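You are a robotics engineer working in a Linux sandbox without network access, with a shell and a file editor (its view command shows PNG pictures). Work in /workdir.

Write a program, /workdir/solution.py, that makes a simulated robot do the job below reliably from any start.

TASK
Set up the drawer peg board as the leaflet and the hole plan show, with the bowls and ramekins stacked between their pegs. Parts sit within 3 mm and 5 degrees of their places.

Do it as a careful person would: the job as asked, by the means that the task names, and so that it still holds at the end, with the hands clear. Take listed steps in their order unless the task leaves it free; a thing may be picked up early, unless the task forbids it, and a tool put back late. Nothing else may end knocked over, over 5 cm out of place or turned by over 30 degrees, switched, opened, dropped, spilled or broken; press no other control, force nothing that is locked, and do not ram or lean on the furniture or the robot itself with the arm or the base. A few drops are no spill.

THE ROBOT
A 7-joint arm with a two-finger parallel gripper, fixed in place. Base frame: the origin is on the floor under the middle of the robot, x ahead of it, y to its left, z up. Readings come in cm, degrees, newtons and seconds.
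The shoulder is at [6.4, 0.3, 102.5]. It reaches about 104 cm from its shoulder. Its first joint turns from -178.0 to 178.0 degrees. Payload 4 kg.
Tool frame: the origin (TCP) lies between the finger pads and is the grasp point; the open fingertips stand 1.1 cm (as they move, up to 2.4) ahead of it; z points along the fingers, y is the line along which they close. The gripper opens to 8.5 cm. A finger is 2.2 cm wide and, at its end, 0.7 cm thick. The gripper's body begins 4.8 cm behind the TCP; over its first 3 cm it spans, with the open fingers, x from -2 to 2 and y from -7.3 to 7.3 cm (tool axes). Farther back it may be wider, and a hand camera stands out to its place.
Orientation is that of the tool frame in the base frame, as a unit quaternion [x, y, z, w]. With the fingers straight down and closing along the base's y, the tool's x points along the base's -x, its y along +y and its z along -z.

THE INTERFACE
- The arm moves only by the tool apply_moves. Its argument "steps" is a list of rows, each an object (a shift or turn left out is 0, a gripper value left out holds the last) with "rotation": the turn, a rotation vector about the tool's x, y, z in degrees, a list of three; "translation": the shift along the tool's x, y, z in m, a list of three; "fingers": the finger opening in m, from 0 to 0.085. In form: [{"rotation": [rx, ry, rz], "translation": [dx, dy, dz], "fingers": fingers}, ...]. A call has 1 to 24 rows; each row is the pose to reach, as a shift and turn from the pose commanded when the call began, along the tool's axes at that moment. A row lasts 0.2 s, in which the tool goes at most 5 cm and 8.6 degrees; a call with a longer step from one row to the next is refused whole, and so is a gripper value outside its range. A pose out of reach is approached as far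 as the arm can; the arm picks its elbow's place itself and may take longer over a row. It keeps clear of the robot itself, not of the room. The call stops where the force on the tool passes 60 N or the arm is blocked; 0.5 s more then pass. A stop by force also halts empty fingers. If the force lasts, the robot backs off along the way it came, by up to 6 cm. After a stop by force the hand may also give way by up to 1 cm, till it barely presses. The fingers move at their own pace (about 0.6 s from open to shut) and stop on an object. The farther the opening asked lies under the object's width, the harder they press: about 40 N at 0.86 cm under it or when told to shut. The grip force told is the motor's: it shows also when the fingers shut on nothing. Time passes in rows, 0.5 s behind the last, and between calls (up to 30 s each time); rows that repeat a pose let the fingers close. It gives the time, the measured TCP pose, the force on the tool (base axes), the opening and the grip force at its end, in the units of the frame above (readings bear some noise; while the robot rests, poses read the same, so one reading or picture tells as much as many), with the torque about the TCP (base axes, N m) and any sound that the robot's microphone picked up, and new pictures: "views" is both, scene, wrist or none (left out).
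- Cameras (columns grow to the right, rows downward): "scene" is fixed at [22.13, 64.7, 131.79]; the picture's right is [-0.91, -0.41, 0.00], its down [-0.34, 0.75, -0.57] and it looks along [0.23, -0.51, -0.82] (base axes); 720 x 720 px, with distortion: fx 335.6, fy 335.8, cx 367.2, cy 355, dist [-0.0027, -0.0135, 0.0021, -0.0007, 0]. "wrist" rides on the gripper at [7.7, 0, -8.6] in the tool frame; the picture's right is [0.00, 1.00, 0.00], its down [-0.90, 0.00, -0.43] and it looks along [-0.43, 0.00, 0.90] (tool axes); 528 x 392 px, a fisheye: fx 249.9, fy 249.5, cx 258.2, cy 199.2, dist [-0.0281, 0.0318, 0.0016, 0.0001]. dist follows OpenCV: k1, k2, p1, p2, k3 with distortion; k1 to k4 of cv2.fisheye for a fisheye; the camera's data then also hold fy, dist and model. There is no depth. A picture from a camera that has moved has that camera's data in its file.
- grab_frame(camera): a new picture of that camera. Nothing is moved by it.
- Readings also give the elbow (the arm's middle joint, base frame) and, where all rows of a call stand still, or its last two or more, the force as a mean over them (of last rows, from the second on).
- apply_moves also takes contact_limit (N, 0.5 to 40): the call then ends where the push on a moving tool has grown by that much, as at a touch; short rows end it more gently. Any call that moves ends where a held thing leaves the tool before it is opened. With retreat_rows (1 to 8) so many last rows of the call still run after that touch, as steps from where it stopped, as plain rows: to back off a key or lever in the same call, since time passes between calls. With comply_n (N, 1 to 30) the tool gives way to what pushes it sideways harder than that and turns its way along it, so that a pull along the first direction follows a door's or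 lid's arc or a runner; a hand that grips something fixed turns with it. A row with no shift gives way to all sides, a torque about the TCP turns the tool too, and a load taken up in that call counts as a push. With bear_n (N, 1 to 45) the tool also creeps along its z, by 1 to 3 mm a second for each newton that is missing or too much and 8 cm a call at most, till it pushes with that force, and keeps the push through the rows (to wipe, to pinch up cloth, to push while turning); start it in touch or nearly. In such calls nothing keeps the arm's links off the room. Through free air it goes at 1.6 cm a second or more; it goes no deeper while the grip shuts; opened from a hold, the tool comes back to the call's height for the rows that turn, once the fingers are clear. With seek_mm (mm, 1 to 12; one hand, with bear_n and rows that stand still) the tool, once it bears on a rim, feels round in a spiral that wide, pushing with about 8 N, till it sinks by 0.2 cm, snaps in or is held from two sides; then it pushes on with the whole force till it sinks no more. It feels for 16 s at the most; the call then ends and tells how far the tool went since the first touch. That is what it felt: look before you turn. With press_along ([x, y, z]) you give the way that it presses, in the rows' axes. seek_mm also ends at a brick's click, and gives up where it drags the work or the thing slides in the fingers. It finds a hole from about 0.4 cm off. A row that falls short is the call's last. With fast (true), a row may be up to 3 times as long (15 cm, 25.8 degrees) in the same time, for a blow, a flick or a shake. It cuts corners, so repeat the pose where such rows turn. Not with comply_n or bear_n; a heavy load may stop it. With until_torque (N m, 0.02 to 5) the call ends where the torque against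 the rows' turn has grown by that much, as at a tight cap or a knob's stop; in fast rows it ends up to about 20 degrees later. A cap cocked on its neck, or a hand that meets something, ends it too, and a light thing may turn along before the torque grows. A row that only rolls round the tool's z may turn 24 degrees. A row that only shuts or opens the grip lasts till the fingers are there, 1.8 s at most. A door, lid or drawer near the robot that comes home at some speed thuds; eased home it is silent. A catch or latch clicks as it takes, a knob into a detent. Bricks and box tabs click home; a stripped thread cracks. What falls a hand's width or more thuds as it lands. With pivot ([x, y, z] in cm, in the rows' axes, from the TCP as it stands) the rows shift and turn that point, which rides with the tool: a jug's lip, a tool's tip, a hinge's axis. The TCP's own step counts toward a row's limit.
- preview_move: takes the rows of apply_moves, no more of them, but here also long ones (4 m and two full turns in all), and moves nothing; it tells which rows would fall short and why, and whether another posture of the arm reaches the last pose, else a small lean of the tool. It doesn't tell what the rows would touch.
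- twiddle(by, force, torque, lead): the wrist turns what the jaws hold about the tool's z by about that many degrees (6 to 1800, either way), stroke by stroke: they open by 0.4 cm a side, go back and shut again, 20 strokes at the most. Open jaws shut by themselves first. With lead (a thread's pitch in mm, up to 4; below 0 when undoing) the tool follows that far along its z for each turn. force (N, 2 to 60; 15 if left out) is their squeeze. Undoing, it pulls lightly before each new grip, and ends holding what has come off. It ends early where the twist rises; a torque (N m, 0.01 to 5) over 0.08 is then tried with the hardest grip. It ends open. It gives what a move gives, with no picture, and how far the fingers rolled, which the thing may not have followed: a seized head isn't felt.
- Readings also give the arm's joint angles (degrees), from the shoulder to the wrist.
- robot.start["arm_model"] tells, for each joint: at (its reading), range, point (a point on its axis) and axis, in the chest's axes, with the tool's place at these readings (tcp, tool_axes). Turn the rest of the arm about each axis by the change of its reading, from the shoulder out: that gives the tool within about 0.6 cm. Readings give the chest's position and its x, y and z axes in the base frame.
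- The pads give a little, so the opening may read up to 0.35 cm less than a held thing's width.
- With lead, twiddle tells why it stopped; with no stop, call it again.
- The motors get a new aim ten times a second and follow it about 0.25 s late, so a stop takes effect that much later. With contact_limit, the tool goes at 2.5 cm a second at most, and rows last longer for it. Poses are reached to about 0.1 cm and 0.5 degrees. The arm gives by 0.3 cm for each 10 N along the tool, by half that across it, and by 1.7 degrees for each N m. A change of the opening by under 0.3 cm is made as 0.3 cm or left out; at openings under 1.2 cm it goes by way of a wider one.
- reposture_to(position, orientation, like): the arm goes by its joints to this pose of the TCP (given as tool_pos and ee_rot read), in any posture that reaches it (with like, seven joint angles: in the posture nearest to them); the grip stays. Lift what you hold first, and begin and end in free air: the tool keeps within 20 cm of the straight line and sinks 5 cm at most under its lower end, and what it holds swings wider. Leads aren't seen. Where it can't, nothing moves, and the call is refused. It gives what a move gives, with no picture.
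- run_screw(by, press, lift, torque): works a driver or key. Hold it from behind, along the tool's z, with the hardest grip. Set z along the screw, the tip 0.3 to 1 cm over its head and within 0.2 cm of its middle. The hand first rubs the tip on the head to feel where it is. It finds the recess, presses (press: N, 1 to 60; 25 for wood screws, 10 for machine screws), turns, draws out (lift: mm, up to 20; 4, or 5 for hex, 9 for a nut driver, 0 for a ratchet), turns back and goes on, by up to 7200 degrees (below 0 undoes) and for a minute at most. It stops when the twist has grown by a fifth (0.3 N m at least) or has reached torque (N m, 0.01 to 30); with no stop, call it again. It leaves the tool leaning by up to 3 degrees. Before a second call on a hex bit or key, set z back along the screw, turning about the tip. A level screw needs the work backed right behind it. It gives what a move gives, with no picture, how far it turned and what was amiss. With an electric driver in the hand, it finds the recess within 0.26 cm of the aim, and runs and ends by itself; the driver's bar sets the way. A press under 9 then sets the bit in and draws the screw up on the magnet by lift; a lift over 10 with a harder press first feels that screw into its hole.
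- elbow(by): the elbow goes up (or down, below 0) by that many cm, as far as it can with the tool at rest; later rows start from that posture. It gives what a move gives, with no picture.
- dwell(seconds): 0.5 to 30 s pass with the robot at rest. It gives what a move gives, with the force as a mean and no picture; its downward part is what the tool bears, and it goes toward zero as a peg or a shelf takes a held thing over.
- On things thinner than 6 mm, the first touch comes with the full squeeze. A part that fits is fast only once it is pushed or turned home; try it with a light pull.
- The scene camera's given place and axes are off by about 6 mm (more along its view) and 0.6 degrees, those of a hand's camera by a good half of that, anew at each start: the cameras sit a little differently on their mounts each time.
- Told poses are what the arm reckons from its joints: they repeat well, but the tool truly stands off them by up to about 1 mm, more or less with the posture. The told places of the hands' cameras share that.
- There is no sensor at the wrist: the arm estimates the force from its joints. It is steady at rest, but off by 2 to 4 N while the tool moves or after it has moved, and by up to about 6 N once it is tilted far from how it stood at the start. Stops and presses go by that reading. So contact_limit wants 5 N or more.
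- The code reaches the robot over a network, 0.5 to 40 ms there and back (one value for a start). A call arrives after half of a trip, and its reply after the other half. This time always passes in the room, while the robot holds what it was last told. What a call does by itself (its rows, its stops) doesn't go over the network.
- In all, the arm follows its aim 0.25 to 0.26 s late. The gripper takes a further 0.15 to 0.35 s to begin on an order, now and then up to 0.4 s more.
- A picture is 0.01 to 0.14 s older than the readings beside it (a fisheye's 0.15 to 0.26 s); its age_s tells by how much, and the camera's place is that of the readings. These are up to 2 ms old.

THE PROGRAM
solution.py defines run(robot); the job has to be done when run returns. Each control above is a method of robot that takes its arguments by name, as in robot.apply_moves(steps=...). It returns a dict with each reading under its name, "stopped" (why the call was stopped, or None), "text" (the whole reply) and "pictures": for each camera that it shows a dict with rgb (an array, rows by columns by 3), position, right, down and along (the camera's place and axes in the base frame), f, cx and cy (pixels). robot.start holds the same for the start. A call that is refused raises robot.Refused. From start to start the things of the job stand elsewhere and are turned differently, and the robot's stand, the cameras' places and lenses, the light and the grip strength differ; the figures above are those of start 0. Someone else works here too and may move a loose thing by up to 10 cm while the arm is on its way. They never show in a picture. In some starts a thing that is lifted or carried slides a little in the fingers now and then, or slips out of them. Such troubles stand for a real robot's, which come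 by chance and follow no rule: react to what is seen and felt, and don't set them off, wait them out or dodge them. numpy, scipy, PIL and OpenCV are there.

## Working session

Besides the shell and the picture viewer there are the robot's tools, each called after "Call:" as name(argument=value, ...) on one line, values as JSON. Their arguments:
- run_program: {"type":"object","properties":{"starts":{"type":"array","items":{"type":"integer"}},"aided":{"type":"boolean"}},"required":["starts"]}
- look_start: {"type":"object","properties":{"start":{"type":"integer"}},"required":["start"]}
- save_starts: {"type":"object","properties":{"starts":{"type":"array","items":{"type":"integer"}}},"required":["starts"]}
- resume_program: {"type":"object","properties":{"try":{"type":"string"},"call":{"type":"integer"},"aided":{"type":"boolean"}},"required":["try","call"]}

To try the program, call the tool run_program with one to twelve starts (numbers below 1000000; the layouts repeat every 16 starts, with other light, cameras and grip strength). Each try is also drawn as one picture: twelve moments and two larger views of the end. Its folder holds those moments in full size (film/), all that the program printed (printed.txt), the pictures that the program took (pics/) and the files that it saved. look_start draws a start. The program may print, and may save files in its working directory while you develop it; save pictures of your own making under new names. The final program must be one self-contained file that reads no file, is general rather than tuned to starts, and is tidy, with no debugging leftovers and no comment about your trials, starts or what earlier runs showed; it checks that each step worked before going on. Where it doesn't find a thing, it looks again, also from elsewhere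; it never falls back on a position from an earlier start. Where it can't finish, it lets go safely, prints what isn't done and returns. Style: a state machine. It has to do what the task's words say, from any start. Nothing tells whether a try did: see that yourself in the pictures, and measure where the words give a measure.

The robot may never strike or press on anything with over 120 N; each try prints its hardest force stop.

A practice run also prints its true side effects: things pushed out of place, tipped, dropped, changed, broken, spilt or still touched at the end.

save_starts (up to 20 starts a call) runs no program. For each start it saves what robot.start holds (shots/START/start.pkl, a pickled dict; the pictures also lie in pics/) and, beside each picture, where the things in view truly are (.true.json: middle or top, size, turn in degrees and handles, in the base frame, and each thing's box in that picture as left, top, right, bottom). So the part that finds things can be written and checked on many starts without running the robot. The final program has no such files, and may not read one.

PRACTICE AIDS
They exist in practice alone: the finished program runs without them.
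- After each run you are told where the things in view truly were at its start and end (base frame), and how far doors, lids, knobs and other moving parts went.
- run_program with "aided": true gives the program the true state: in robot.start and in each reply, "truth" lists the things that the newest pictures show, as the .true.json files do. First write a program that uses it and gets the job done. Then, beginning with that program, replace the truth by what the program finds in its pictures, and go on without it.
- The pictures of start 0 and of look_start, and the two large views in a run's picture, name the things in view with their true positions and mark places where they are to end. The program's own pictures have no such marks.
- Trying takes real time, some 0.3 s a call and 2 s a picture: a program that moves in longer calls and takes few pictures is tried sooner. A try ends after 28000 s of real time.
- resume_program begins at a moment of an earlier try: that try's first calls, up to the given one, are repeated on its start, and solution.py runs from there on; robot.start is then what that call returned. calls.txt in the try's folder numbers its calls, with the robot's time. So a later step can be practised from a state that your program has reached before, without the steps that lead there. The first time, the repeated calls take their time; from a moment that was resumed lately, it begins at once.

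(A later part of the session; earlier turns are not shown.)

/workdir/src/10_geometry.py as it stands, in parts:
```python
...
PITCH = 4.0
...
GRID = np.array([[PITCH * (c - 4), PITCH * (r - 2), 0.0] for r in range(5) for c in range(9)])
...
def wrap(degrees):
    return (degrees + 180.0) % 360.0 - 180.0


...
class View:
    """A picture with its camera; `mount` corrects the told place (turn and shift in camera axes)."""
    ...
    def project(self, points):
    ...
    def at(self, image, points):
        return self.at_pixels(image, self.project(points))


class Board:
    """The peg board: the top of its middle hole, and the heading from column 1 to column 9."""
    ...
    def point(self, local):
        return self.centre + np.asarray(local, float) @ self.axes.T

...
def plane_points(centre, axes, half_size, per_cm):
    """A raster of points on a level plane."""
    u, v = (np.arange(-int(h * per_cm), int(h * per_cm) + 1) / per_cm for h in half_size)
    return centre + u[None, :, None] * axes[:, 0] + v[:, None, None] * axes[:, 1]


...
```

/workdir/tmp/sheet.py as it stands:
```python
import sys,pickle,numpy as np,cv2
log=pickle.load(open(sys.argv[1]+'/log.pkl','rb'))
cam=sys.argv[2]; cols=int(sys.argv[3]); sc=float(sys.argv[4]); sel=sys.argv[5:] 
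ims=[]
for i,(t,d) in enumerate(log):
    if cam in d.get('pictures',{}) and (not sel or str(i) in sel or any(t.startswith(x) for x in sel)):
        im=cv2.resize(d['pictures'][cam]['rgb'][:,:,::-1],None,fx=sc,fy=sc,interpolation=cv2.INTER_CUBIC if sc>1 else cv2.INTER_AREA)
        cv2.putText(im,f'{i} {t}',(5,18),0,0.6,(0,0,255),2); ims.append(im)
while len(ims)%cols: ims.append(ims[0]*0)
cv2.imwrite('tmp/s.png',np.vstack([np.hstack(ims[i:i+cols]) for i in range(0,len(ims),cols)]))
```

```bash
cd /workdir; cat runs/006_start0/printed.txt | sed 's/ q \[.*\]//' | cut -c1-260 | tail -n +14
```

```text
cal t 15.3 p [51.61 33.33 87.44] err [ 0.022  0.079 -0.06 ] [ 0.301 -0.167 -0.154] F [-0.6, 1.2, 0.7] op 8.52 0.1 
cal t 19.0 p [49.42 36.61 87.55] err [-0.048 -0.033  0.05 ] [-0.111 -0.142  0.311] F [0.5, 0.6, -0.5] op 8.52 0.0 
cal t 22.8 p [47.4  40.06 87.52] err [0.052 0.025 0.02 ] [ 0.512 -0.022 -0.154] F [-0.5, 0.0, -1.4] op 8.52 0.0 
cal [-0.007  0.003 -0.003 -0.045 -0.11   0.131 -0.038 -0.001  0.076 -0.024] 0.10446007087365994 [43, 33, 42, 33]
 t 23.9 p [47.38 40.   93.01] err [-0.02 -0.06  0.01] [-0.568 -0.078 -0.   ] F [0.0, 1.5, -1.0] op 8.52 0.0 
over t 27.8 p [17.45 41.8  88.5 ] err [-0.05  0.    0.1 ] [-0.235  0.28   0.045] F [0.0, 0.5, -1.2] op 3.2 0.1 
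down t 29.9 p [17.5  41.8  82.42] err [0.   0.   0.02] [ 0.031 -0.114  0.136] F [-0.2, 1.5, -0.6] op 3.2 0.0 
shut t 31.7 p [17.48 41.82 82.43] err [-0.02  0.02  0.01] [-0.105 -0.042 -0.019] F [-0.7, 2.2, -0.5] op 2.0 39.7 
lift t 32.8 p [17.45 41.81 82.76] err [-0.03 -0.01  0.03] [ 0.015 -0.15  -0.386] F [-0.6, 1.8, -2.2] op 2.0 40.0 
lift t 34.0 p [17.54 41.88 82.96] err [ 0.06  0.06 -0.07] [0.018 0.519 0.197] F [-1.1, 1.9, -2.2] op 2.0 39.4 
lift t 35.4 p [17.53 41.77 83.48] err [ 0.05 -0.05  0.05] [0.18  0.082 0.27 ] F [-0.3, 1.3, -2.9] op 2.0 39.9 
lift t 37.2 p [17.44 41.81 84.4 ] err [-0.04 -0.01 -0.03] [-0.027 -0.045 -0.394] F [0.2, 1.0, -2.4] op 2.0 39.8 
lifted t 38.9 p [17.45 41.8  92.46] err [-0.03 -0.02  0.03] [-0.178 -0.199  0.099] F [-0.7, 0.9, -2.8] op 2.0 40.1 
rel [-0.02  0.02  8.03]
trans t 40.7 p [36.7  47.6  92.56] err [ 0.     0.009 -0.046] [ 0.13  -0.345 -0.262] F [-1.2, -0.5, -1.1] op 2.0 39.9 
hover t 42.6 p [36.7  47.56 84.32] err [ 0.    -0.031  0.114] [-0.065 -0.011  0.295] F [-1.1, 1.0, 0.0] op 2.0 39.6 
refit 44 [0.025 0.059 0.05  0.009] 0.08942832456177528
in 0.3 t 43.8 p [36.65 47.65 83.9 ] err [-0.073  0.002 -0.056] [-0.065 -0.011  0.295] F [-0.8, 0.6, -0.2] op 2.0 40.0 
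in 0.1 t 44.9 p [36.78 47.6  83.8 ] err [ 0.057 -0.048  0.044] [ 0.017 -0.014 -0.17 ] F [-1.4, 1.1, -0.7] op 2.0 39.9 
in -0.1 t 46.1 p [36.74 47.69 83.54] err [ 0.017  0.042 -0.016] [ 0.017 -0.014 -0.17 ] F [-1.1, 1.1, -0.7] op 2.0 39.7 
in -0.3 t 47.2 p [36.7  47.69 83.42] err [-0.023  0.042  0.064] [ 0.111 -0.339 -0.154] F [0.7, 2.1, 2.0] op 2.0 39.9 
in -0.5 t 48.4 p [36.75 47.6  83.05] err [ 0.027 -0.048 -0.106] [-0.164  0.436  0.133] F [1.6, 2.4, 0.3] op 2.0 39.6 
in -0.7 t 49.5 p [36.74 47.6  83.02] err [ 0.017 -0.048  0.064] [-0.133  0.328  0.139] F [0.1, 1.4, 0.8] op 2.0 40.2 
in -0.9 t 50.6 p [36.7  47.66 82.7 ] err [-0.023  0.012 -0.056] [ 0.068 -0.128 -0.273] F [-0.7, 1.0, 0.3] op 2.0 39.9 
in -1.1 t 51.8 p [36.72 47.65 82.58] err [-0.003  0.002  0.024] [ 0.099 -0.237 -0.268] F [-0.6, 1.2, 0.5] op 2.0 39.7 
in -1.3 t 52.9 p [36.74 47.68 82.55] err [0.017 0.032 0.194] [ 0.323 -0.135  0.363] F [-1.1, 0.5, 3.3] op 2.0 39.9 
in -1.5 t 54.0 p [36.79 47.7  82.52] err [0.067 0.052 0.364] [-0.158  0.314  0.279] F [-1.1, -1.0, 9.4] op 2.0 40.1 
in -1.7 t 55.1 p [36.79 47.72 82.52] err [0.067 0.072 0.564] [ 0.079 -0.231 -0.159] F [-1.7, -2.7, 17.5] op 2.0 40.0 
in t 56.3 p [36.79 47.73 82.52] err [0.   0.01 0.  ] [-0.108 -0.031 -0.019] F [-1.6, -2.5, 17.5] op 2.0 39.6 
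open t 58.5 p [36.84 47.74 82.52] err [0.05 0.01 0.  ] [0.108 0.031 0.019] F [-0.7, 1.3, -0.4] op 3.24 0.0 
left t 60.0 p [36.65 47.57 88.39] err [-0.19 -0.17 -1.13] [-0.151  0.181 -0.139] F [-1.2, 0.0, -1.7] op 3.24 0.1 
[36.738 47.624 75.626] [{'name': 'drawer peg', 'centre': [36.8, 47.6, 79.0], 'size': [2.0, 2.0, 9.0], 'yaw': -58.0, 'tilt': 0, 'foot_top_z': [74.5, 83.5]}] [{'name': 'drawer peg board', 'centre': [51.8, 38.1, 74.7], 'size': [37.0, 21.5, 1.5], 'yaw': -58.0, 'ti
 t 60.9 p [36.67 47.53 93.04] err [ 0.02 -0.04  0.04] [-0.139  0.078 -0.025] F [-0.8, 0.8, -2.2] op 3.24 0.0 
over t 63.3 p [20.37 38.81 88.35] err [-0.03  0.01 -0.05] [0.319 0.129 0.015] F [-0.1, 1.1, -0.7] op 3.24 0.1 
down t 65.2 p [20.44 38.82 82.44] err [0.04 0.02 0.04] [-0.255  0.02   0.121] F [-0.5, 0.5, 0.0] op 3.24 0.0 
shut t 67.0 p [20.44 38.83 82.46] err [0.   0.01 0.02] [0. 0. 0.] F [-0.6, 0.7, 0.3] op 2.0 39.7 
lift t 68.1 p [20.44 38.79 82.67] err [ 0.   -0.04 -0.09] [-0.255  0.02   0.121] F [-0.1, 0.5, -1.7] op 2.0 40.0 
lift t 69.4 p [20.41 38.84 83.1 ] err [-0.03  0.01  0.04] [ 0.491 -0.296  0.015] F [-0.2, 0.4, -2.0] op 2.0 39.8 
lift t 70.8 p [20.42 38.86 83.39] err [-0.02  0.03 -0.07] [-0.255  0.02   0.015] F [0.0, 0.5, -2.1] op 2.0 39.4 
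lift t 72.5 p [20.45 38.79 84.53] err [ 0.01 -0.04  0.07] [-0.255  0.02   0.015] F [0.0, 0.6, -2.6] op 2.0 39.8 
lifted t 74.0 p [20.44 38.91 92.46] err [0.   0.08 0.  ] [0.276 0.235 0.015] F [-0.9, 0.8, -2.2] op 2.0 39.9 
rel [0.04 0.03 8.06]
trans t 76.0 p [43.61 51.8  92.76] err [ 0.041 -0.083  0.074] [-0.079 -0.142 -0.093] F [-2.0, -0.7, -0.5] op 2.0 39.3 
hover t 77.9 p [43.57 51.83 84.25] err [ 0.001 -0.053 -0.036] [ 0.11   0.032 -0.062] F [0.0, 0.6, -0.4] op 2.0 40.0 
refit 37 [ 0.039 -0.02  -0.002  0.036] 0.06578952011625265
in 0.3 t 79.1 p [43.6  51.84 83.95] err [ 0.001 -0.017 -0.034] [ 0.11   0.032 -0.062] F [-0.2, 0.8, 0.2] op 2.0 40.0 
in 0.1 t 80.2 p [43.58 51.87 83.84] err [-0.019  0.013  0.056] [ 0.11   0.032 -0.062] F [0.3, 0.5, 0.4] op 2.0 39.9 
in -0.1 t 81.4 p [43.62 51.92 83.61] err [0.021 0.063 0.026] [ 0.11   0.032 -0.062] F [0.1, 0.7, 0.4] op 2.0 39.7 
in -0.3 t 82.5 p [43.56 51.86 83.32] err [-0.039  0.003 -0.064] [-0.331 -0.095 -0.062] F [0.0, 0.4, -0.3] op 2.0 39.6 
in -0.5 t 83.7 p [43.66 51.9  83.2 ] err [0.061 0.043 0.016] [ 0.032 -0.11  -0.093] F [-0.9, 0.7, -0.1] op 2.0 39.5 
in -0.7 t 84.8 p [43.58 51.85 82.98] err [-0.019 -0.007 -0.004] [ 0.032 -0.11  -0.093] F [-0.3, 1.8, 0.6] op 2.0 39.6 
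in -0.9 t 85.9 p [43.62 51.85 82.76] err [ 0.021 -0.007 -0.024] [-0.173  0.189  0.41 ] F [0.3, 1.7, 0.7] op 2.0 39.8 
in -1.1 t 87.1 p [43.6  51.84 82.62] err [ 0.001 -0.017  0.036] [-0.142  0.079 -0.062] F [0.6, 1.7, 1.4] op 2.0 40.3 
in -1.3 t 88.2 p [43.6  51.9  82.55] err [0.001 0.043 0.166] [0.331 0.095 0.048] F [-0.4, 1.0, 3.4] op 2.0 39.8 
in -1.5 t 89.3 p [43.63 51.85 82.55] err [ 0.031 -0.007  0.366] [-0.11  -0.032 -0.062] F [-1.1, 0.2, 8.0] op 2.0 40.4 
in -1.7 t 90.5 p [43.63 51.88 82.54] err [0.031 0.023 0.556] [-0.189 -0.173 -0.093] F [-1.4, -2.0, 15.9] op 2.0 39.8 
in t 91.6 p [43.63 51.89 82.54] err [0.   0.01 0.  ] [0. 0. 0.] F [-1.4, -1.9, 15.8] op 2.0 39.9 
open t 93.8 p [43.63 51.87 82.54] err [ 0.   -0.02  0.  ] [0.078 0.142 0.142] F [0.3, 1.1, 0.1] op 3.24 0.0 
left t 95.3 p [43.58 51.83 88.48] err [-0.05 -0.04 -1.06] [ 0.032 -0.11   0.   ] F [0.1, 0.0, -1.3] op 3.24 0.0 
[43.554 51.836 75.624] [{'name': 'drawer peg', 'centre': [43.6, 51.7, 79.0], 'size': [2.0, 2.0, 9.0], 'yaw': -58.0, 'tilt': 0, 'foot_top_z': [74.5, 83.5]}] [{'name': 'drawer peg board', 'centre': [51.8, 38.1, 74.7], 'size': [37.0, 21.5, 1.5], 'yaw': -58.0, 'ti
 t 96.2 p [43.53 51.79 93.02] err [-0.05 -0.04  0.02] [-0.142  0.078 -0.11 ] F [-1.3, 0.6, -2.1] op 3.24 0.0 
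over t 99.1 p [23.31 35.8  88.36] err [ 0.01  0.   -0.04] [0.075 0.04  0.251] F [-0.4, 1.6, -1.6] op 3.24 0.1 
down t 101.0 p [23.34 35.79 82.33] err [ 0.04 -0.01 -0.07] [ 0.331  0.236 -0.223] F [-0.9, 0.3, -0.6] op 3.24 0.0 
shut t 103.0 p [23.34 35.8  82.34] err [0.   0.01 0.01] [0. 0. 0.] F [-1.0, 0.5, -0.5] op 2.0 40.0 
lift t 104.1 p [23.32 35.78 82.67] err [-0.02 -0.02  0.03] [-0.094 -0.408  0.113] F [-0.3, 1.0, -2.5] op 2.0 40.2 
lift t 105.2 p [23.4  35.8  82.89] err [ 0.06  0.   -0.05] [-0.386 -0.025  0.17 ] F [-0.7, 0.6, -2.8] op 2.0 39.2 
lift t 106.6 p [23.29 35.78 83.35] err [-0.05 -0.02  0.01] [ 0.226  0.194 -0.241] F [0.2, -0.1, -2.5] op 2.0 39.7 
lift t 108.3 p [23.37 35.8  84.35] err [0.03 0.   0.01] [ 0.226  0.194 -0.241] F [-0.3, -0.5, -2.2] op 2.0 40.2 
lifted t 109.8 p [23.27 35.8  92.31] err [-0.07  0.   -0.03] [-0.092 -0.149  0.222] F [0.0, 0.7, -0.4] op 2.0 39.2 
rel [0.04 0.   7.94]
trans t 111.7 p [43.21 37.43 92.59] err [0.037 0.018 0.026] [-0.092 -0.265  0.178] F [-1.2, 1.1, -1.5] op 2.0 40.0 
hover t 113.6 p [43.12 37.38 84.15] err [-0.053 -0.032 -0.014] [0.032 0.123 0.2  ] F [-0.3, 1.0, 0.0] op 2.0 39.8 
refit 42 [-0.077 -0.014  0.004  0.021] 0.09347623860269115
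in 0.3 t 114.8 p [43.13 37.38 83.94] err [-0.009  0.053  0.072] [ 0.228  0.17  -0.277] F [-0.3, 1.3, 0.2] op 2.0 39.5 
in 0.1 t 115.9 p [43.16 37.28 83.61] err [ 0.021 -0.047 -0.058] [-0.383 -0.007  0.015] F [-0.6, 1.5, -0.6] op 2.0 39.6 
in -0.1 t 117.1 p [43.17 37.34 83.47] err [0.031 0.013 0.002] [0.063 0.014 0.206] F [-0.7, 1.8, -0.7] op 2.0 39.3 
in -0.3 t 118.2 p [43.2  37.35 83.45] err [0.061 0.023 0.182] [ 0.253  0.043 -0.24 ] F [-1.1, 1.5, 2.5] op 2.0 39.5 
in -0.5 t 119.3 p [43.18 37.35 83.44] err [0.041 0.023 0.372] [ 0.125 -0.203  0.217] F [-1.5, 0.5, 7.3] op 2.0 39.6 
in -0.7 t 120.5 p [43.1  37.38 82.46] err [-0.039  0.053 -0.408] [-0.492 -0.038 -0.004] F [0.8, 3.1, 3.2] op 2.0 40.1 
in -0.9 t 121.6 p [43.06 37.37 82.47] err [-0.079  0.043 -0.198] [-0.068 -0.413 -0.409] F [1.4, 4.3, -1.1] op 2.0 39.9 
in -1.1 t 122.8 p [43.07 37.36 82.51] err [-0.069  0.033  0.042] [-0.065 -0.011  0.295] F [0.6, 4.6, 0.4] op 2.0 39.9 
in -1.3 t 123.9 p [43.09 37.39 82.45] err [-0.049  0.063  0.182] [ 0.044  0.239 -0.053] F [0.2, 4.2, 2.5] op 2.0 39.9 
in -1.5 t 125.0 p [43.09 37.37 82.45] err [-0.049  0.043  0.382] [-0.16   0.074  0.022] F [-2.0, 3.6, 8.8] op 2.0 40.0 
in -1.7 t 126.2 p [43.13 37.38 82.44] err [-0.009  0.053  0.572] [-0.185  0.061  0.162] F [-5.5, 1.6, 19.2] op 2.0 39.6 
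in t 127.3 p [43.15 37.38 82.44] err [0.02 0.   0.  ] [0. 0. 0.] F [-5.3, 1.6, 19.0] op 2.0 40.1 
open t 129.4 p [43.18 37.37 82.42] err [ 0.03 -0.01 -0.02] [0. 0. 0.] F [-0.2, 1.5, -0.4] op 3.24 0.0 
left t 131.0 p [43.3  37.13 88.3 ] err [ 0.12 -0.24 -1.12] [ 0.547  0.013 -0.383] F [-1.0, 1.5, -2.3] op 3.24 0.1 
[43.099 37.335 75.628] [{'name': 'drawer peg', 'centre': [43.1, 37.3, 79.0], 'size': [2.0, 2.0, 9.0], 'yaw': -58.0, 'tilt': 0, 'foot_top_z': [74.5, 83.5]}] [{'name': 'drawer peg board', 'centre': [51.8, 38.0, 74.7], 'size': [37.0, 21.5, 1.5], 'yaw': -58.0, 'ti
 t 131.9 p [43.22 37.09 93.05] err [-0.08 -0.04  0.05] [-0.026  0.128 -0.036] F [-1.1, 1.3, -2.1] op 3.24 0.0 
over t 134.3 p [26.23 32.81 88.39] err [ 0.03  0.01 -0.01] [ 0.266 -0.019  0.025] F [-0.2, -0.1, -2.0] op 3.24 0.1 
down t 136.2 p [26.19 32.76 82.37] err [-0.01 -0.04 -0.03] [-0.239 -0.087  0.196] F [-0.9, 1.2, 0.4] op 3.24 0.2 
shut t 137.9 p [26.19 32.77 82.39] err [0.   0.01 0.02] [0. 0. 0.] F [-1.0, 1.2, 0.7] op 2.0 40.0 
lift t 139.1 p [26.2  32.85 82.71] err [0.01 0.08 0.02] [-0.046 -0.037 -0.289] F [-1.3, 1.0, -1.3] op 2.0 40.4 
lift t 140.2 p [26.23 32.79 82.9 ] err [ 0.04  0.02 -0.09] [0.119 0.195 0.367] F [-1.5, 1.6, -1.5] op 2.0 39.9 
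lift t 141.5 p [26.16 32.7  83.43] err [-0.03 -0.07  0.04] [-0.071 -0.048 -0.142] F [-0.5, 0.7, -1.9] op 2.0 39.8 
lift t 143.3 p [26.25 32.77 84.38] err [ 0.06  0.   -0.01] [-0.071 -0.048 -0.142] F [-0.4, 0.5, -3.2] op 2.0 39.7 
lifted t 145.0 p [26.14 32.79 92.44] err [-0.05  0.02  0.05] [ 0.266 -0.019  0.025] F [-0.7, 0.4, -2.4] op 2.0 40.1 
rel [-0.01 -0.03  7.99]
trans t 147.0 p [49.75 41.7  92.48] err [-0.072  0.08  -0.138] [-0.325  0.138  0.137] F [-1.1, 0.5, -1.3] op 2.0 39.9 
hover t 148.9 p [49.87 41.59 84.32] err [ 0.048 -0.03   0.102] [ 0.157 -0.092 -0.145] F [0.1, 1.2, -1.5] op 2.0 39.8 
refit 33 [ 0.015 -0.062  0.003  0.041] 0.10082956436738201
in 0.3 t 150.1 p [49.97 41.45 83.9 ] err [ 0.05   0.028 -0.021] [ 0.157 -0.092 -0.145] F [0.1, 1.0, -0.4] op 2.0 40.3 
in 0.1 t 151.2 p [49.85 41.39 83.71] err [-0.07  -0.032 -0.011] [-0.044  0.364  0.266] F [0.4, 0.9, -0.1] op 2.0 40.2 
in -0.1 t 152.4 p [49.95 41.44 83.52] err [ 0.03   0.018 -0.001] [ 0.075 -0.089  0.319] F [0.5, 0.7, 0.0] op 2.0 40.0 
in -0.3 t 153.5 p [49.92 41.43 83.5 ] err [-0.     0.008  0.179] [ 0.136 -0.467 -0.117] F [1.4, 1.2, 2.3] op 2.0 40.1 
in -0.5 t 154.7 p [50.   41.43 83.5 ] err [0.08  0.008 0.379] [-0.103  0.058 -0.303] F [1.0, -0.3, 6.9] op 2.0 40.0 
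in -0.7 t 155.8 p [50.   41.46 83.48] err [0.08  0.038 0.559] [-0.2   -0.296  0.159] F [-0.3, -1.7, 15.0] op 2.0 40.0 
in -0.9 t 156.9 p [50.19 41.68 83.38] err [0.27  0.258 0.659] [-0.004 -0.61   0.226] F [1.1, -0.4, 23.3] op 2.0 39.7 
in t 158.1 p [50.19 41.69 83.38] err [0.   0.01 0.  ] [0. 0. 0.] F [1.1, -0.2, 23.3] op 2.0 40.0 
NOT IN
```

```bash
cd /workdir; python3 tmp/sheet.py runs/006_start0 wrist 4 1 over hover lifted left
```

```text
(no output)
```

View /workdir/tmp/s.png

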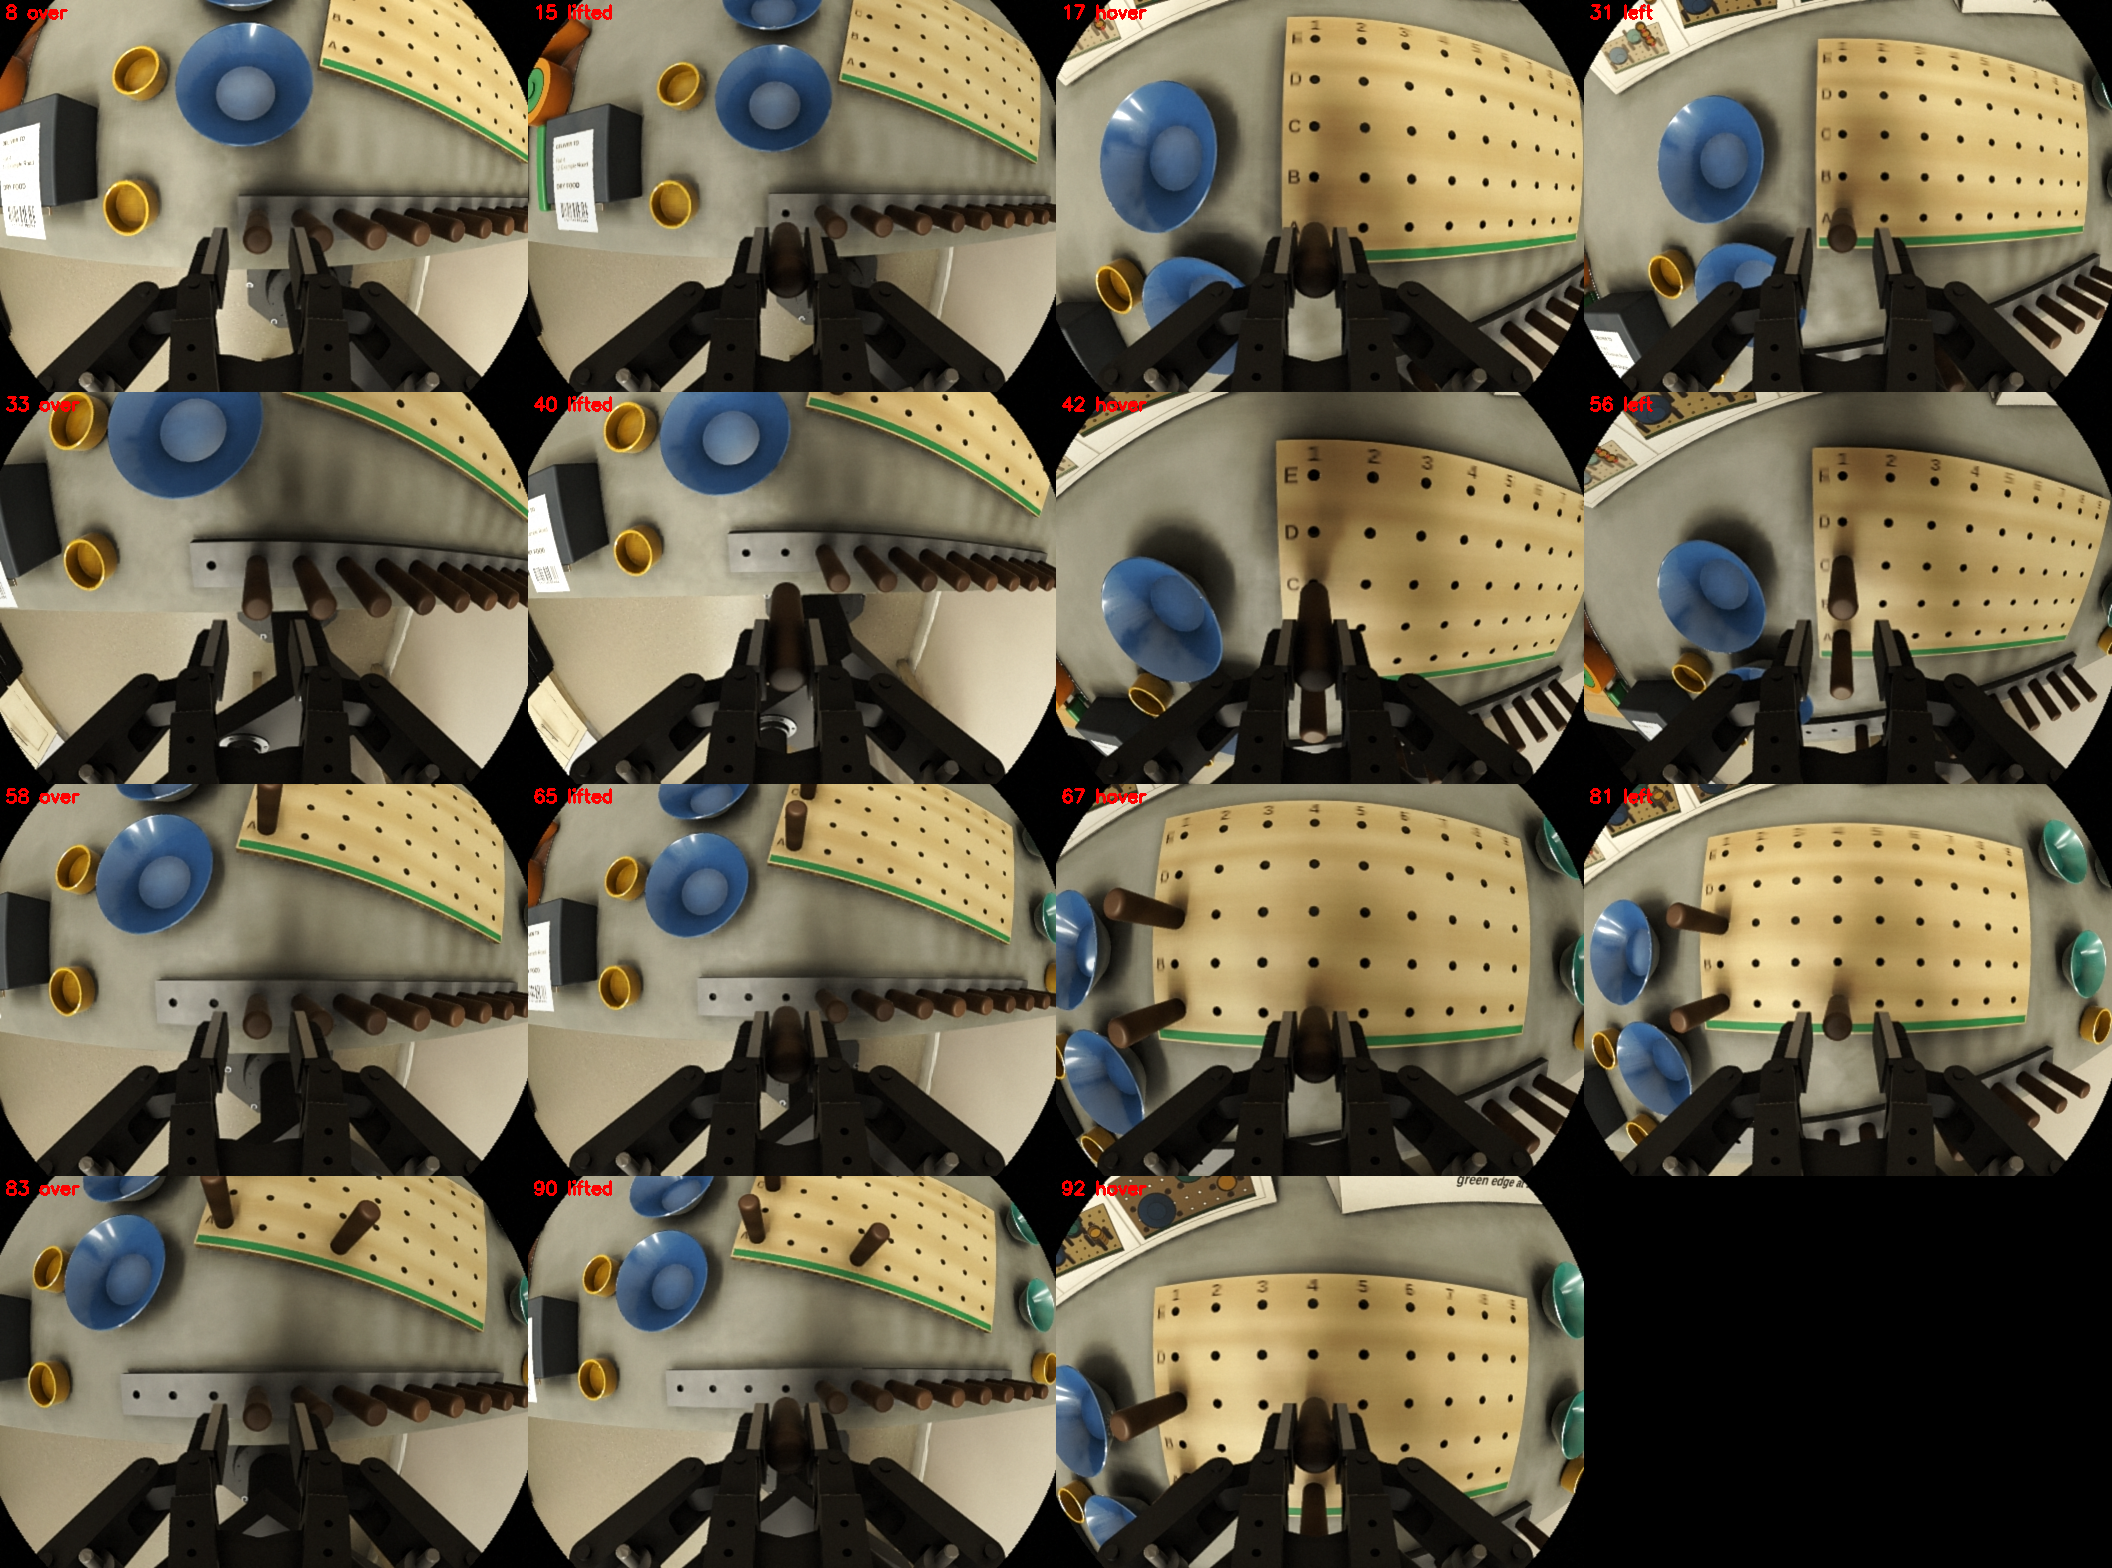

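```bash
cd /workdir; cat > tmp/crop.py <<'E'
import sys,pickle,numpy as np,cv2
log=pickle.load(open(sys.argv[1]+'/log.pkl','rb'))
x,y,w,h,s=map(int,sys.argv[2].split(',')); gam=float(sys.argv[3]); cols=int(sys.argv[4])
ims=[]
for i in sys.argv[5:]:
    cam='scene' if i[0]=='s' else 'wrist'
    im=log[int(i.strip('s'))][1]['pictures'][cam]['rgb'][:,:,::-1]
    im=(255*(im/255.)**gam).astype(np.uint8)
    ims.append(cv2.resize(im[y:y+h,x:x+w],None,fx=s,fy=s,interpolation=cv2.INTER_CUBIC))
while len(ims)%cols: ims.append(ims[0]*0)
cv2.imwrite('tmp/z.png',np.vstack([np.hstack(ims[i:i+cols]) for i in range(0,len(ims),cols)]))
E
python3 tmp/crop.py runs/006_start0 208,150,100,160,4 0.7 4 8 17 31 67 33 42 56 40
```

```text
(no output)
```

View /workdir/tmp/z.png

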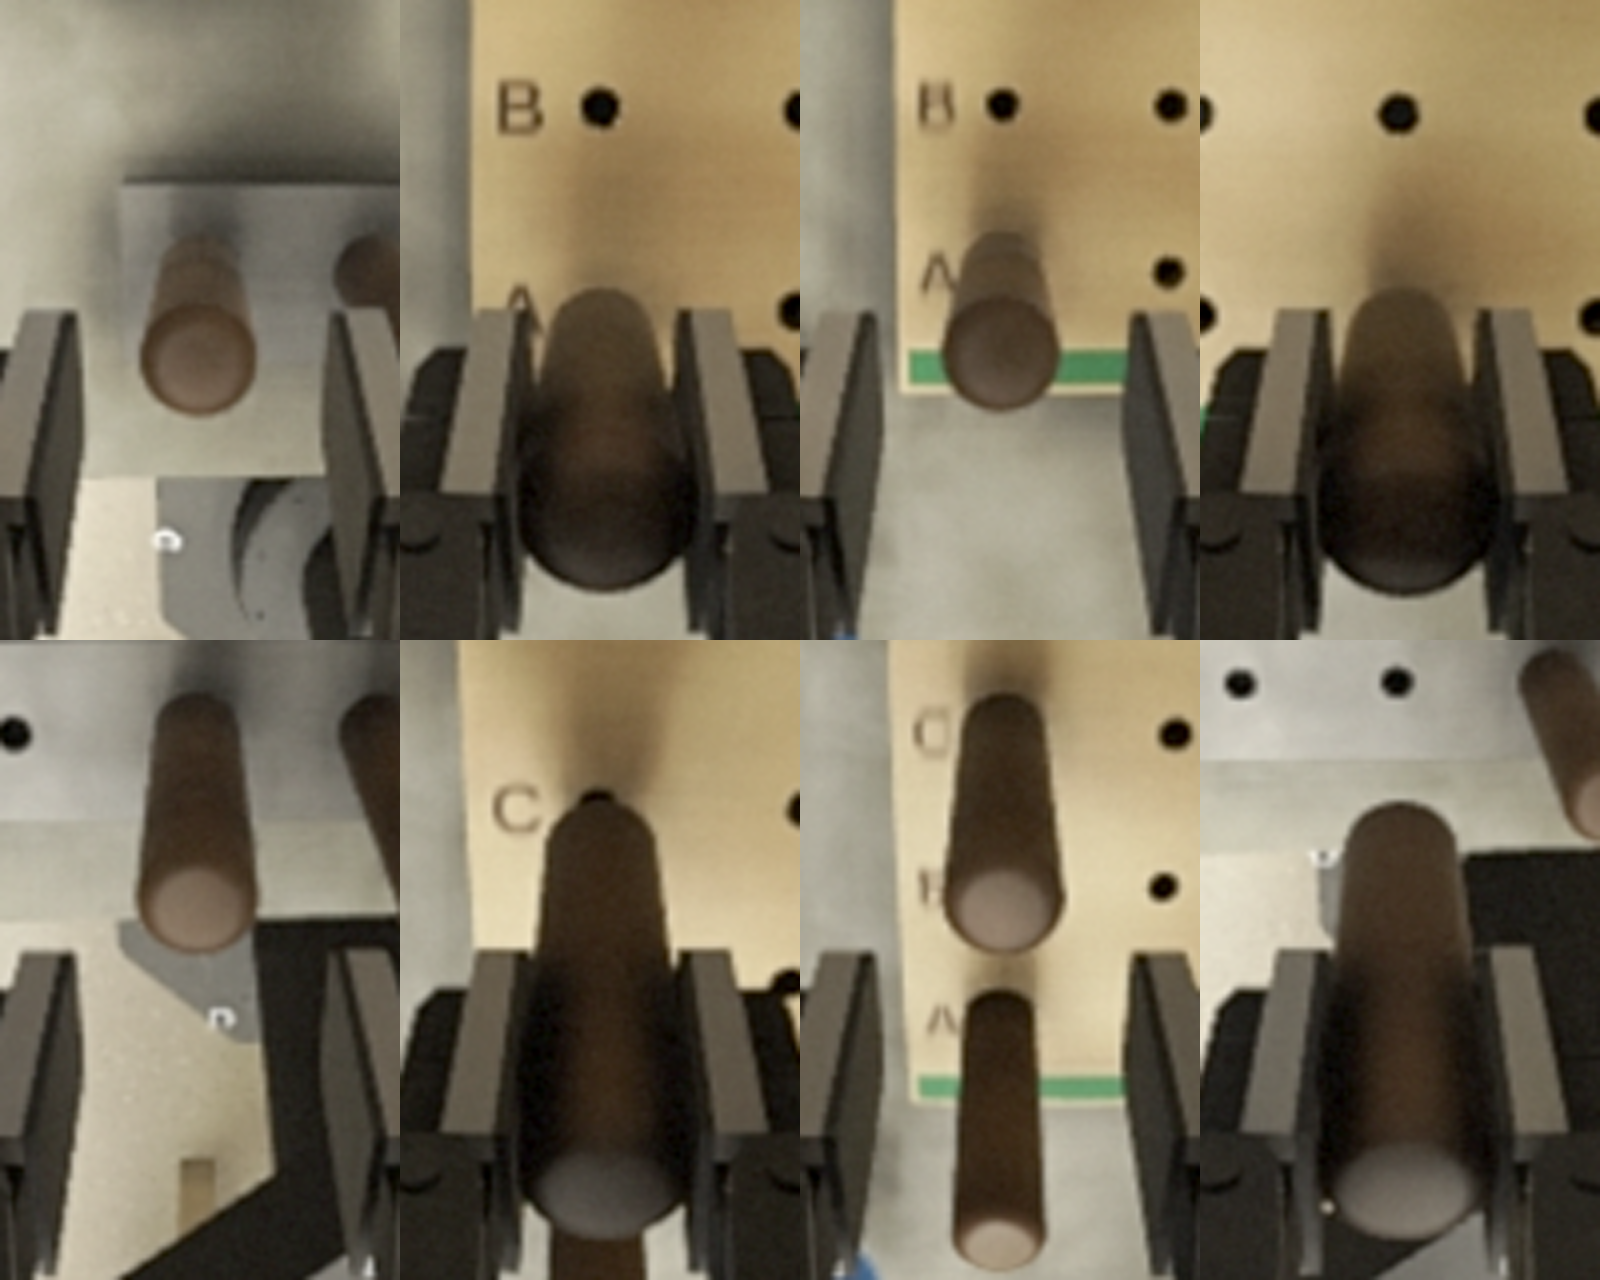

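```bash
cd /workdir; cat > src/20_board.py <<'E'


def dark_dots(view, centre, half_size):
    """Places of hole-sized dark dots on a bright ground, taken to lie level with `centre`."""
    points = plane_points(centre, np.eye(3), (half_size, half_size), 5)
    red, seen = view.at(np.ascontiguousarray(view.rgb[..., 0]), points)
    core = cv2.GaussianBlur(red, (0, 0), 1.0)
    ring = np.zeros((11, 11), np.uint8)
    cv2.circle(ring, (5, 5), 5, 1, 1)
    ground = cv2.erode(cv2.GaussianBlur(red, (0, 0), 0.7), ring)
    lowest = core <= cv2.erode(core, np.ones((7, 7), np.uint8))
    return points[lowest & seen & (core < 0.86 * ground) & (ground > 50)]


def grow_lattice(dots, seed):
    """Dots that continue a square cross of neighbours round the seed, and their lattice indices."""
    offsets = dots[:, :2] - dots[seed, :2]
    length = np.hypot(*offsets.T)
    near = offsets[(length > 0.75 * PITCH) & (length < 1.3 * PITCH)]
    for a in near:
        cross = np.array([[-a[1], a[0]], -a])
        gaps = np.linalg.norm(near[None] - cross[:, None], axis=2)
        if gaps.min(1).max() > 0.6:
            continue
        basis, origin = np.array([a, near[gaps[0].argmin()]]), np.zeros(2)
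        for reach in (1, 2, 4, 8, 8):
            exact = (offsets - origin) @ np.linalg.inv(basis)
            index = np.round(exact)
            member = (np.abs(exact - index).max(1) < 0.13) & (np.abs(index).max(1) <= reach)
            design = np.column_stack([index[member], np.ones(member.sum())])
            if np.linalg.matrix_rank(design) < 3:
                return None
            solved = np.linalg.lstsq(design, offsets[member], rcond=None)[0]
            basis, origin = solved[:2], solved[2]
            if np.linalg.det(basis) < 0.4 * PITCH ** 2:
                return None
        return np.flatnonzero(member), index[member].astype(int)
    return None


def fit_board(view, board, holes, pixels, free_height):
    """The board that best explains these hole pixels, and the median misfit in pixels."""
    def moved(x):
        return Board(board.centre + [x[0], x[1], x[3] if free_height else 0.0], board.yaw + x[2])

    fit = least_squares(lambda x: (view.project(moved(x).point(GRID[holes])) - pixels).ravel(),
                        np.zeros(3 + free_height), loss="soft_l1", f_scale=0.5)
    return moved(fit.x), float(np.median(np.hypot(*fit.fun.reshape(-1, 2).T)))


def outline_fit(view, board):
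    """How well the green front edge and the bare wood at the other edges agree with `board`."""
    run = np.linspace(-1, 1, 25)
    front = np.column_stack([17 * run, 0 * run - 10.3, 0 * run])
    others = np.concatenate([np.column_stack([17 * run, 0 * run + 10.0, 0 * run]),
                             np.column_stack([0 * run - 18.0, 8 * run, 0 * run]),
                             np.column_stack([0 * run + 18.0, 8 * run, 0 * run])])
    colours, seen = view.at(view.rgb, board.point(front))
    green = seen & (colours[:, 1] > 1.05 * colours[:, 0])
    colours, seen = view.at(view.rgb, board.point(others))
    inner, _ = view.at(view.rgb, board.point(GRID[:8] + [2, 6, 0]))
    wood = np.median(inner[:, 2] / (inner[:, 0] + 1))
    foreign = seen & (colours[:, 2] / (colours[:, 0] + 1) > wood + 0.17) & (colours[:, 0] > 50)
    return green.mean() - foreign.mean()


def find_board(view, around, half_size, least=14):
    """Searches a picture for the grid of holes; gives the board and its count of holes, or None."""
    dots = dark_dots(view, around, half_size)
    spent = np.zeros(len(dots), bool)
    found = []
    for seed in range(len(dots)):
        lattice = None if spent[seed] else grow_lattice(dots, seed)
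        if lattice is None or len(lattice[0]) < least:
            continue
        members, index = lattice
        spent[members] = True
        windows = []
        for _ in range(4):
            index = np.column_stack([index[:, 1], -index[:, 0]])
            for column in range(index[:, 0].min() - 4, index[:, 0].max()):
                for row in range(index[:, 1].min() - 2, index[:, 1].max()):
                    cell = index - [column, row]
                    inside = (cell >= 0).all(1) & (cell < [9, 5]).all(1)
                    windows.append((inside.sum(), members[inside], cell[inside] @ [1, 9]))
        most = max(w[0] for w in windows)
        for count, member, holes in windows:
            if count < max(least, most - 1):
                continue
            seen, model = dots[member, 0] + 1j * dots[member, 1], GRID[holes, 0] + 1j * GRID[holes, 1]
            yaw = np.angle(np.vdot(model - model.mean(), seen - seen.mean()))
            centre = seen.mean() - np.exp(1j * yaw) * model.mean()
            board = Board([centre.real, centre.imag, around[2]], np.degrees(yaw))
            board, misfit = fit_board(view, board, holes, view.project(dots[member]), True)
            if misfit < 1.6:
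                found.append((count + 10 * outline_fit(view, board), board, count))
    if not found:
        return None
    return max(found, key=lambda f: f[0])[1:]
E
cat > tmp/lib.py <<'E'
import glob,pickle,json,time
for _f in sorted(glob.glob('/workdir/src/*.py')): exec(compile(open(_f).read(),_f,'exec'))
np.set_printoptions(precision=2, suppress=True, linewidth=180)
def shot(s): return pickle.load(open(f'/workdir/shots/{s}/start.pkl','rb'))
def truth(s): return json.load(open(f'/workdir/shots/{s}/pics/000_scene.true.json'))['things']
def true_board(s):
    b=truth(s)[0]; B=Board(b['centre'][:2]+[75.5],b['yaw']); return Board(B.point([0,.25,0]),B.yaw)
def rlog(r): return pickle.load(open(glob.glob(f'/workdir/runs/{r}*/log.pkl')[0],'rb'))
E
cat > tmp/t1.py <<'E'
exec(open('tmp/lib.py').read())
ims=[]
for s in range(16):
    d=shot(s); T=true_board(s)
    for c in ('scene','wrist'):
        v=View(d['pictures'][c]); t=time.time()
        f=find_board(v,np.array([40,25,75.]),75)
        print(s,c,f and (f[0].centre-T.centre,round(wrap(f[0].yaw-T.yaw),1),f[1],round(outline_fit(v,f[0]),2)),round(time.time()-t,2),end=' | ')
        if c=='scene':
            im,_=v.at(v.rgb,plane_points(f[0].point([-3,0,3]),f[0].axes*[1,-1,1],(62,34),4.2)); ims.append(im[...,::-1])
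    print()
cv2.imwrite('tmp/s.png',np.vstack([np.hstack(ims[4*i:4*i+4]) for i in range(4)]))
E
python3 tmp/t1.py | sed 's/np.float64//g; s/array//g; s/np.int64//g'
```

```text
0 scene (([-0.34, -0.4 ,  0.07]), 0.1, (45), (1.0)) 0.24 | 0 wrist (([-0.34, -0.06,  0.12]), -0.3, (45), (1.0)) 0.11 | 
1 scene (([-0.02,  0.22,  0.97]), -0.4, (45), (0.95)) 0.11 | 1 wrist (([ 0.6 , -0.12, -0.69]), -0.2, (45), (1.0)) 0.06 | 
2 scene (([ 0.89, -0.23,  0.81]), 0.8, (45), (1.0)) 0.09 | 2 wrist (([-0.32, -0.02, -0.32]), 0.2, (38), (0.52)) 0.09 | 
3 scene (([ 0.81,  0.18, -0.46]), 0.4, (45), (1.0)) 0.11 | 3 wrist (([ 0.36, -0.45, -0.06]), 0.1, (44), (0.99)) 0.1 | 
4 scene (([ 0.64,  0.14, -0.25]), 0.0, (45), (1.0)) 0.11 | 4 wrist (([-0.02, -0.7 ,  0.09]), -0.6, (34), (0.68)) 0.12 | 
5 scene (([ 0.14, -0.7 , -0.81]), -0.6, (45), (0.85)) 0.12 | 5 wrist (([-0.01,  0.14,  0.29]), -0.4, (45), (1.0)) 0.09 | 
6 scene (([ 0.42, -0.45,  0.73]), 0.5, (45), (1.0)) 0.12 | 6 wrist (([ 0.12, -0.26, -0.25]), -0.1, (45), (1.0)) 0.09 | 
7 scene (([ 0.27, -0.94, -0.92]), -0.4, (45), (1.0)) 0.08 | 7 wrist (([ 0.39, -0.25,  0.2 ]), -0.1, (39), (0.97)) 0.09 | 
8 scene (([-0.29,  0.24, -0.67]), 0.1, (45), (0.97)) 0.09 | 8 wrist (([-0.31,  0.12, -0.02]), 0.2, (40), (0.97)) 0.06 | 
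9 scene (([ 0.61, -0.06, -0.8 ]), -0.4, (45), (1.0)) 0.08 | 9 wrist (([-0.07, -0.6 , -1.09]), -0.2, (39), (0.99)) 0.07 | 
10 scene (([-1.07,  0.47,  0.62]), -0.0, (45), (1.0)) 0.08 | 10 wrist (([ 0.38, -0.12, -0.25]), 0.0, (45), (0.99)) 0.07 | 
11 scene (([-0.19, -0.19,  0.77]), 0.5, (45), (1.0)) 0.08 | 11 wrist (([-0.06,  0.08, -0.46]), 0.3, (19), (1.0)) 0.09 | 
12 scene (([ 0.97, -0.38,  1.06]), -0.3, (45), (1.0)) 0.09 | 12 wrist (([-0.15, -0.18,  0.27]), -0.3, (45), (1.0)) 0.08 | 
13 scene (([ 0.47,  0.58, -0.01]), -0.1, (45), (1.0)) 0.08 | 13 wrist (([-0.13,  0.04, -0.33]), 0.2, (45), (1.0)) 0.07 | 
14 scene (([-0.2 ,  1.08, -1.03]), 0.2, (45), (1.0)) 0.08 | 14 wrist (([ 0.02, -0.29, -0.41]), -0.0, (44), (0.99)) 0.08 | 
15 scene (([ 0.62,  0.63, -0.28]), 0.3, (45), (1.0)) 0.1 | 15 wrist (([ 0.47, -0.03, -0.03]), -0.0, (45), (1.0)) 0.07 | [ WARN:0@3.894] global loadsave.cpp:1063 imwrite_ Unsupported depth image for selected encoder is fallbacked to CV_8U.
```

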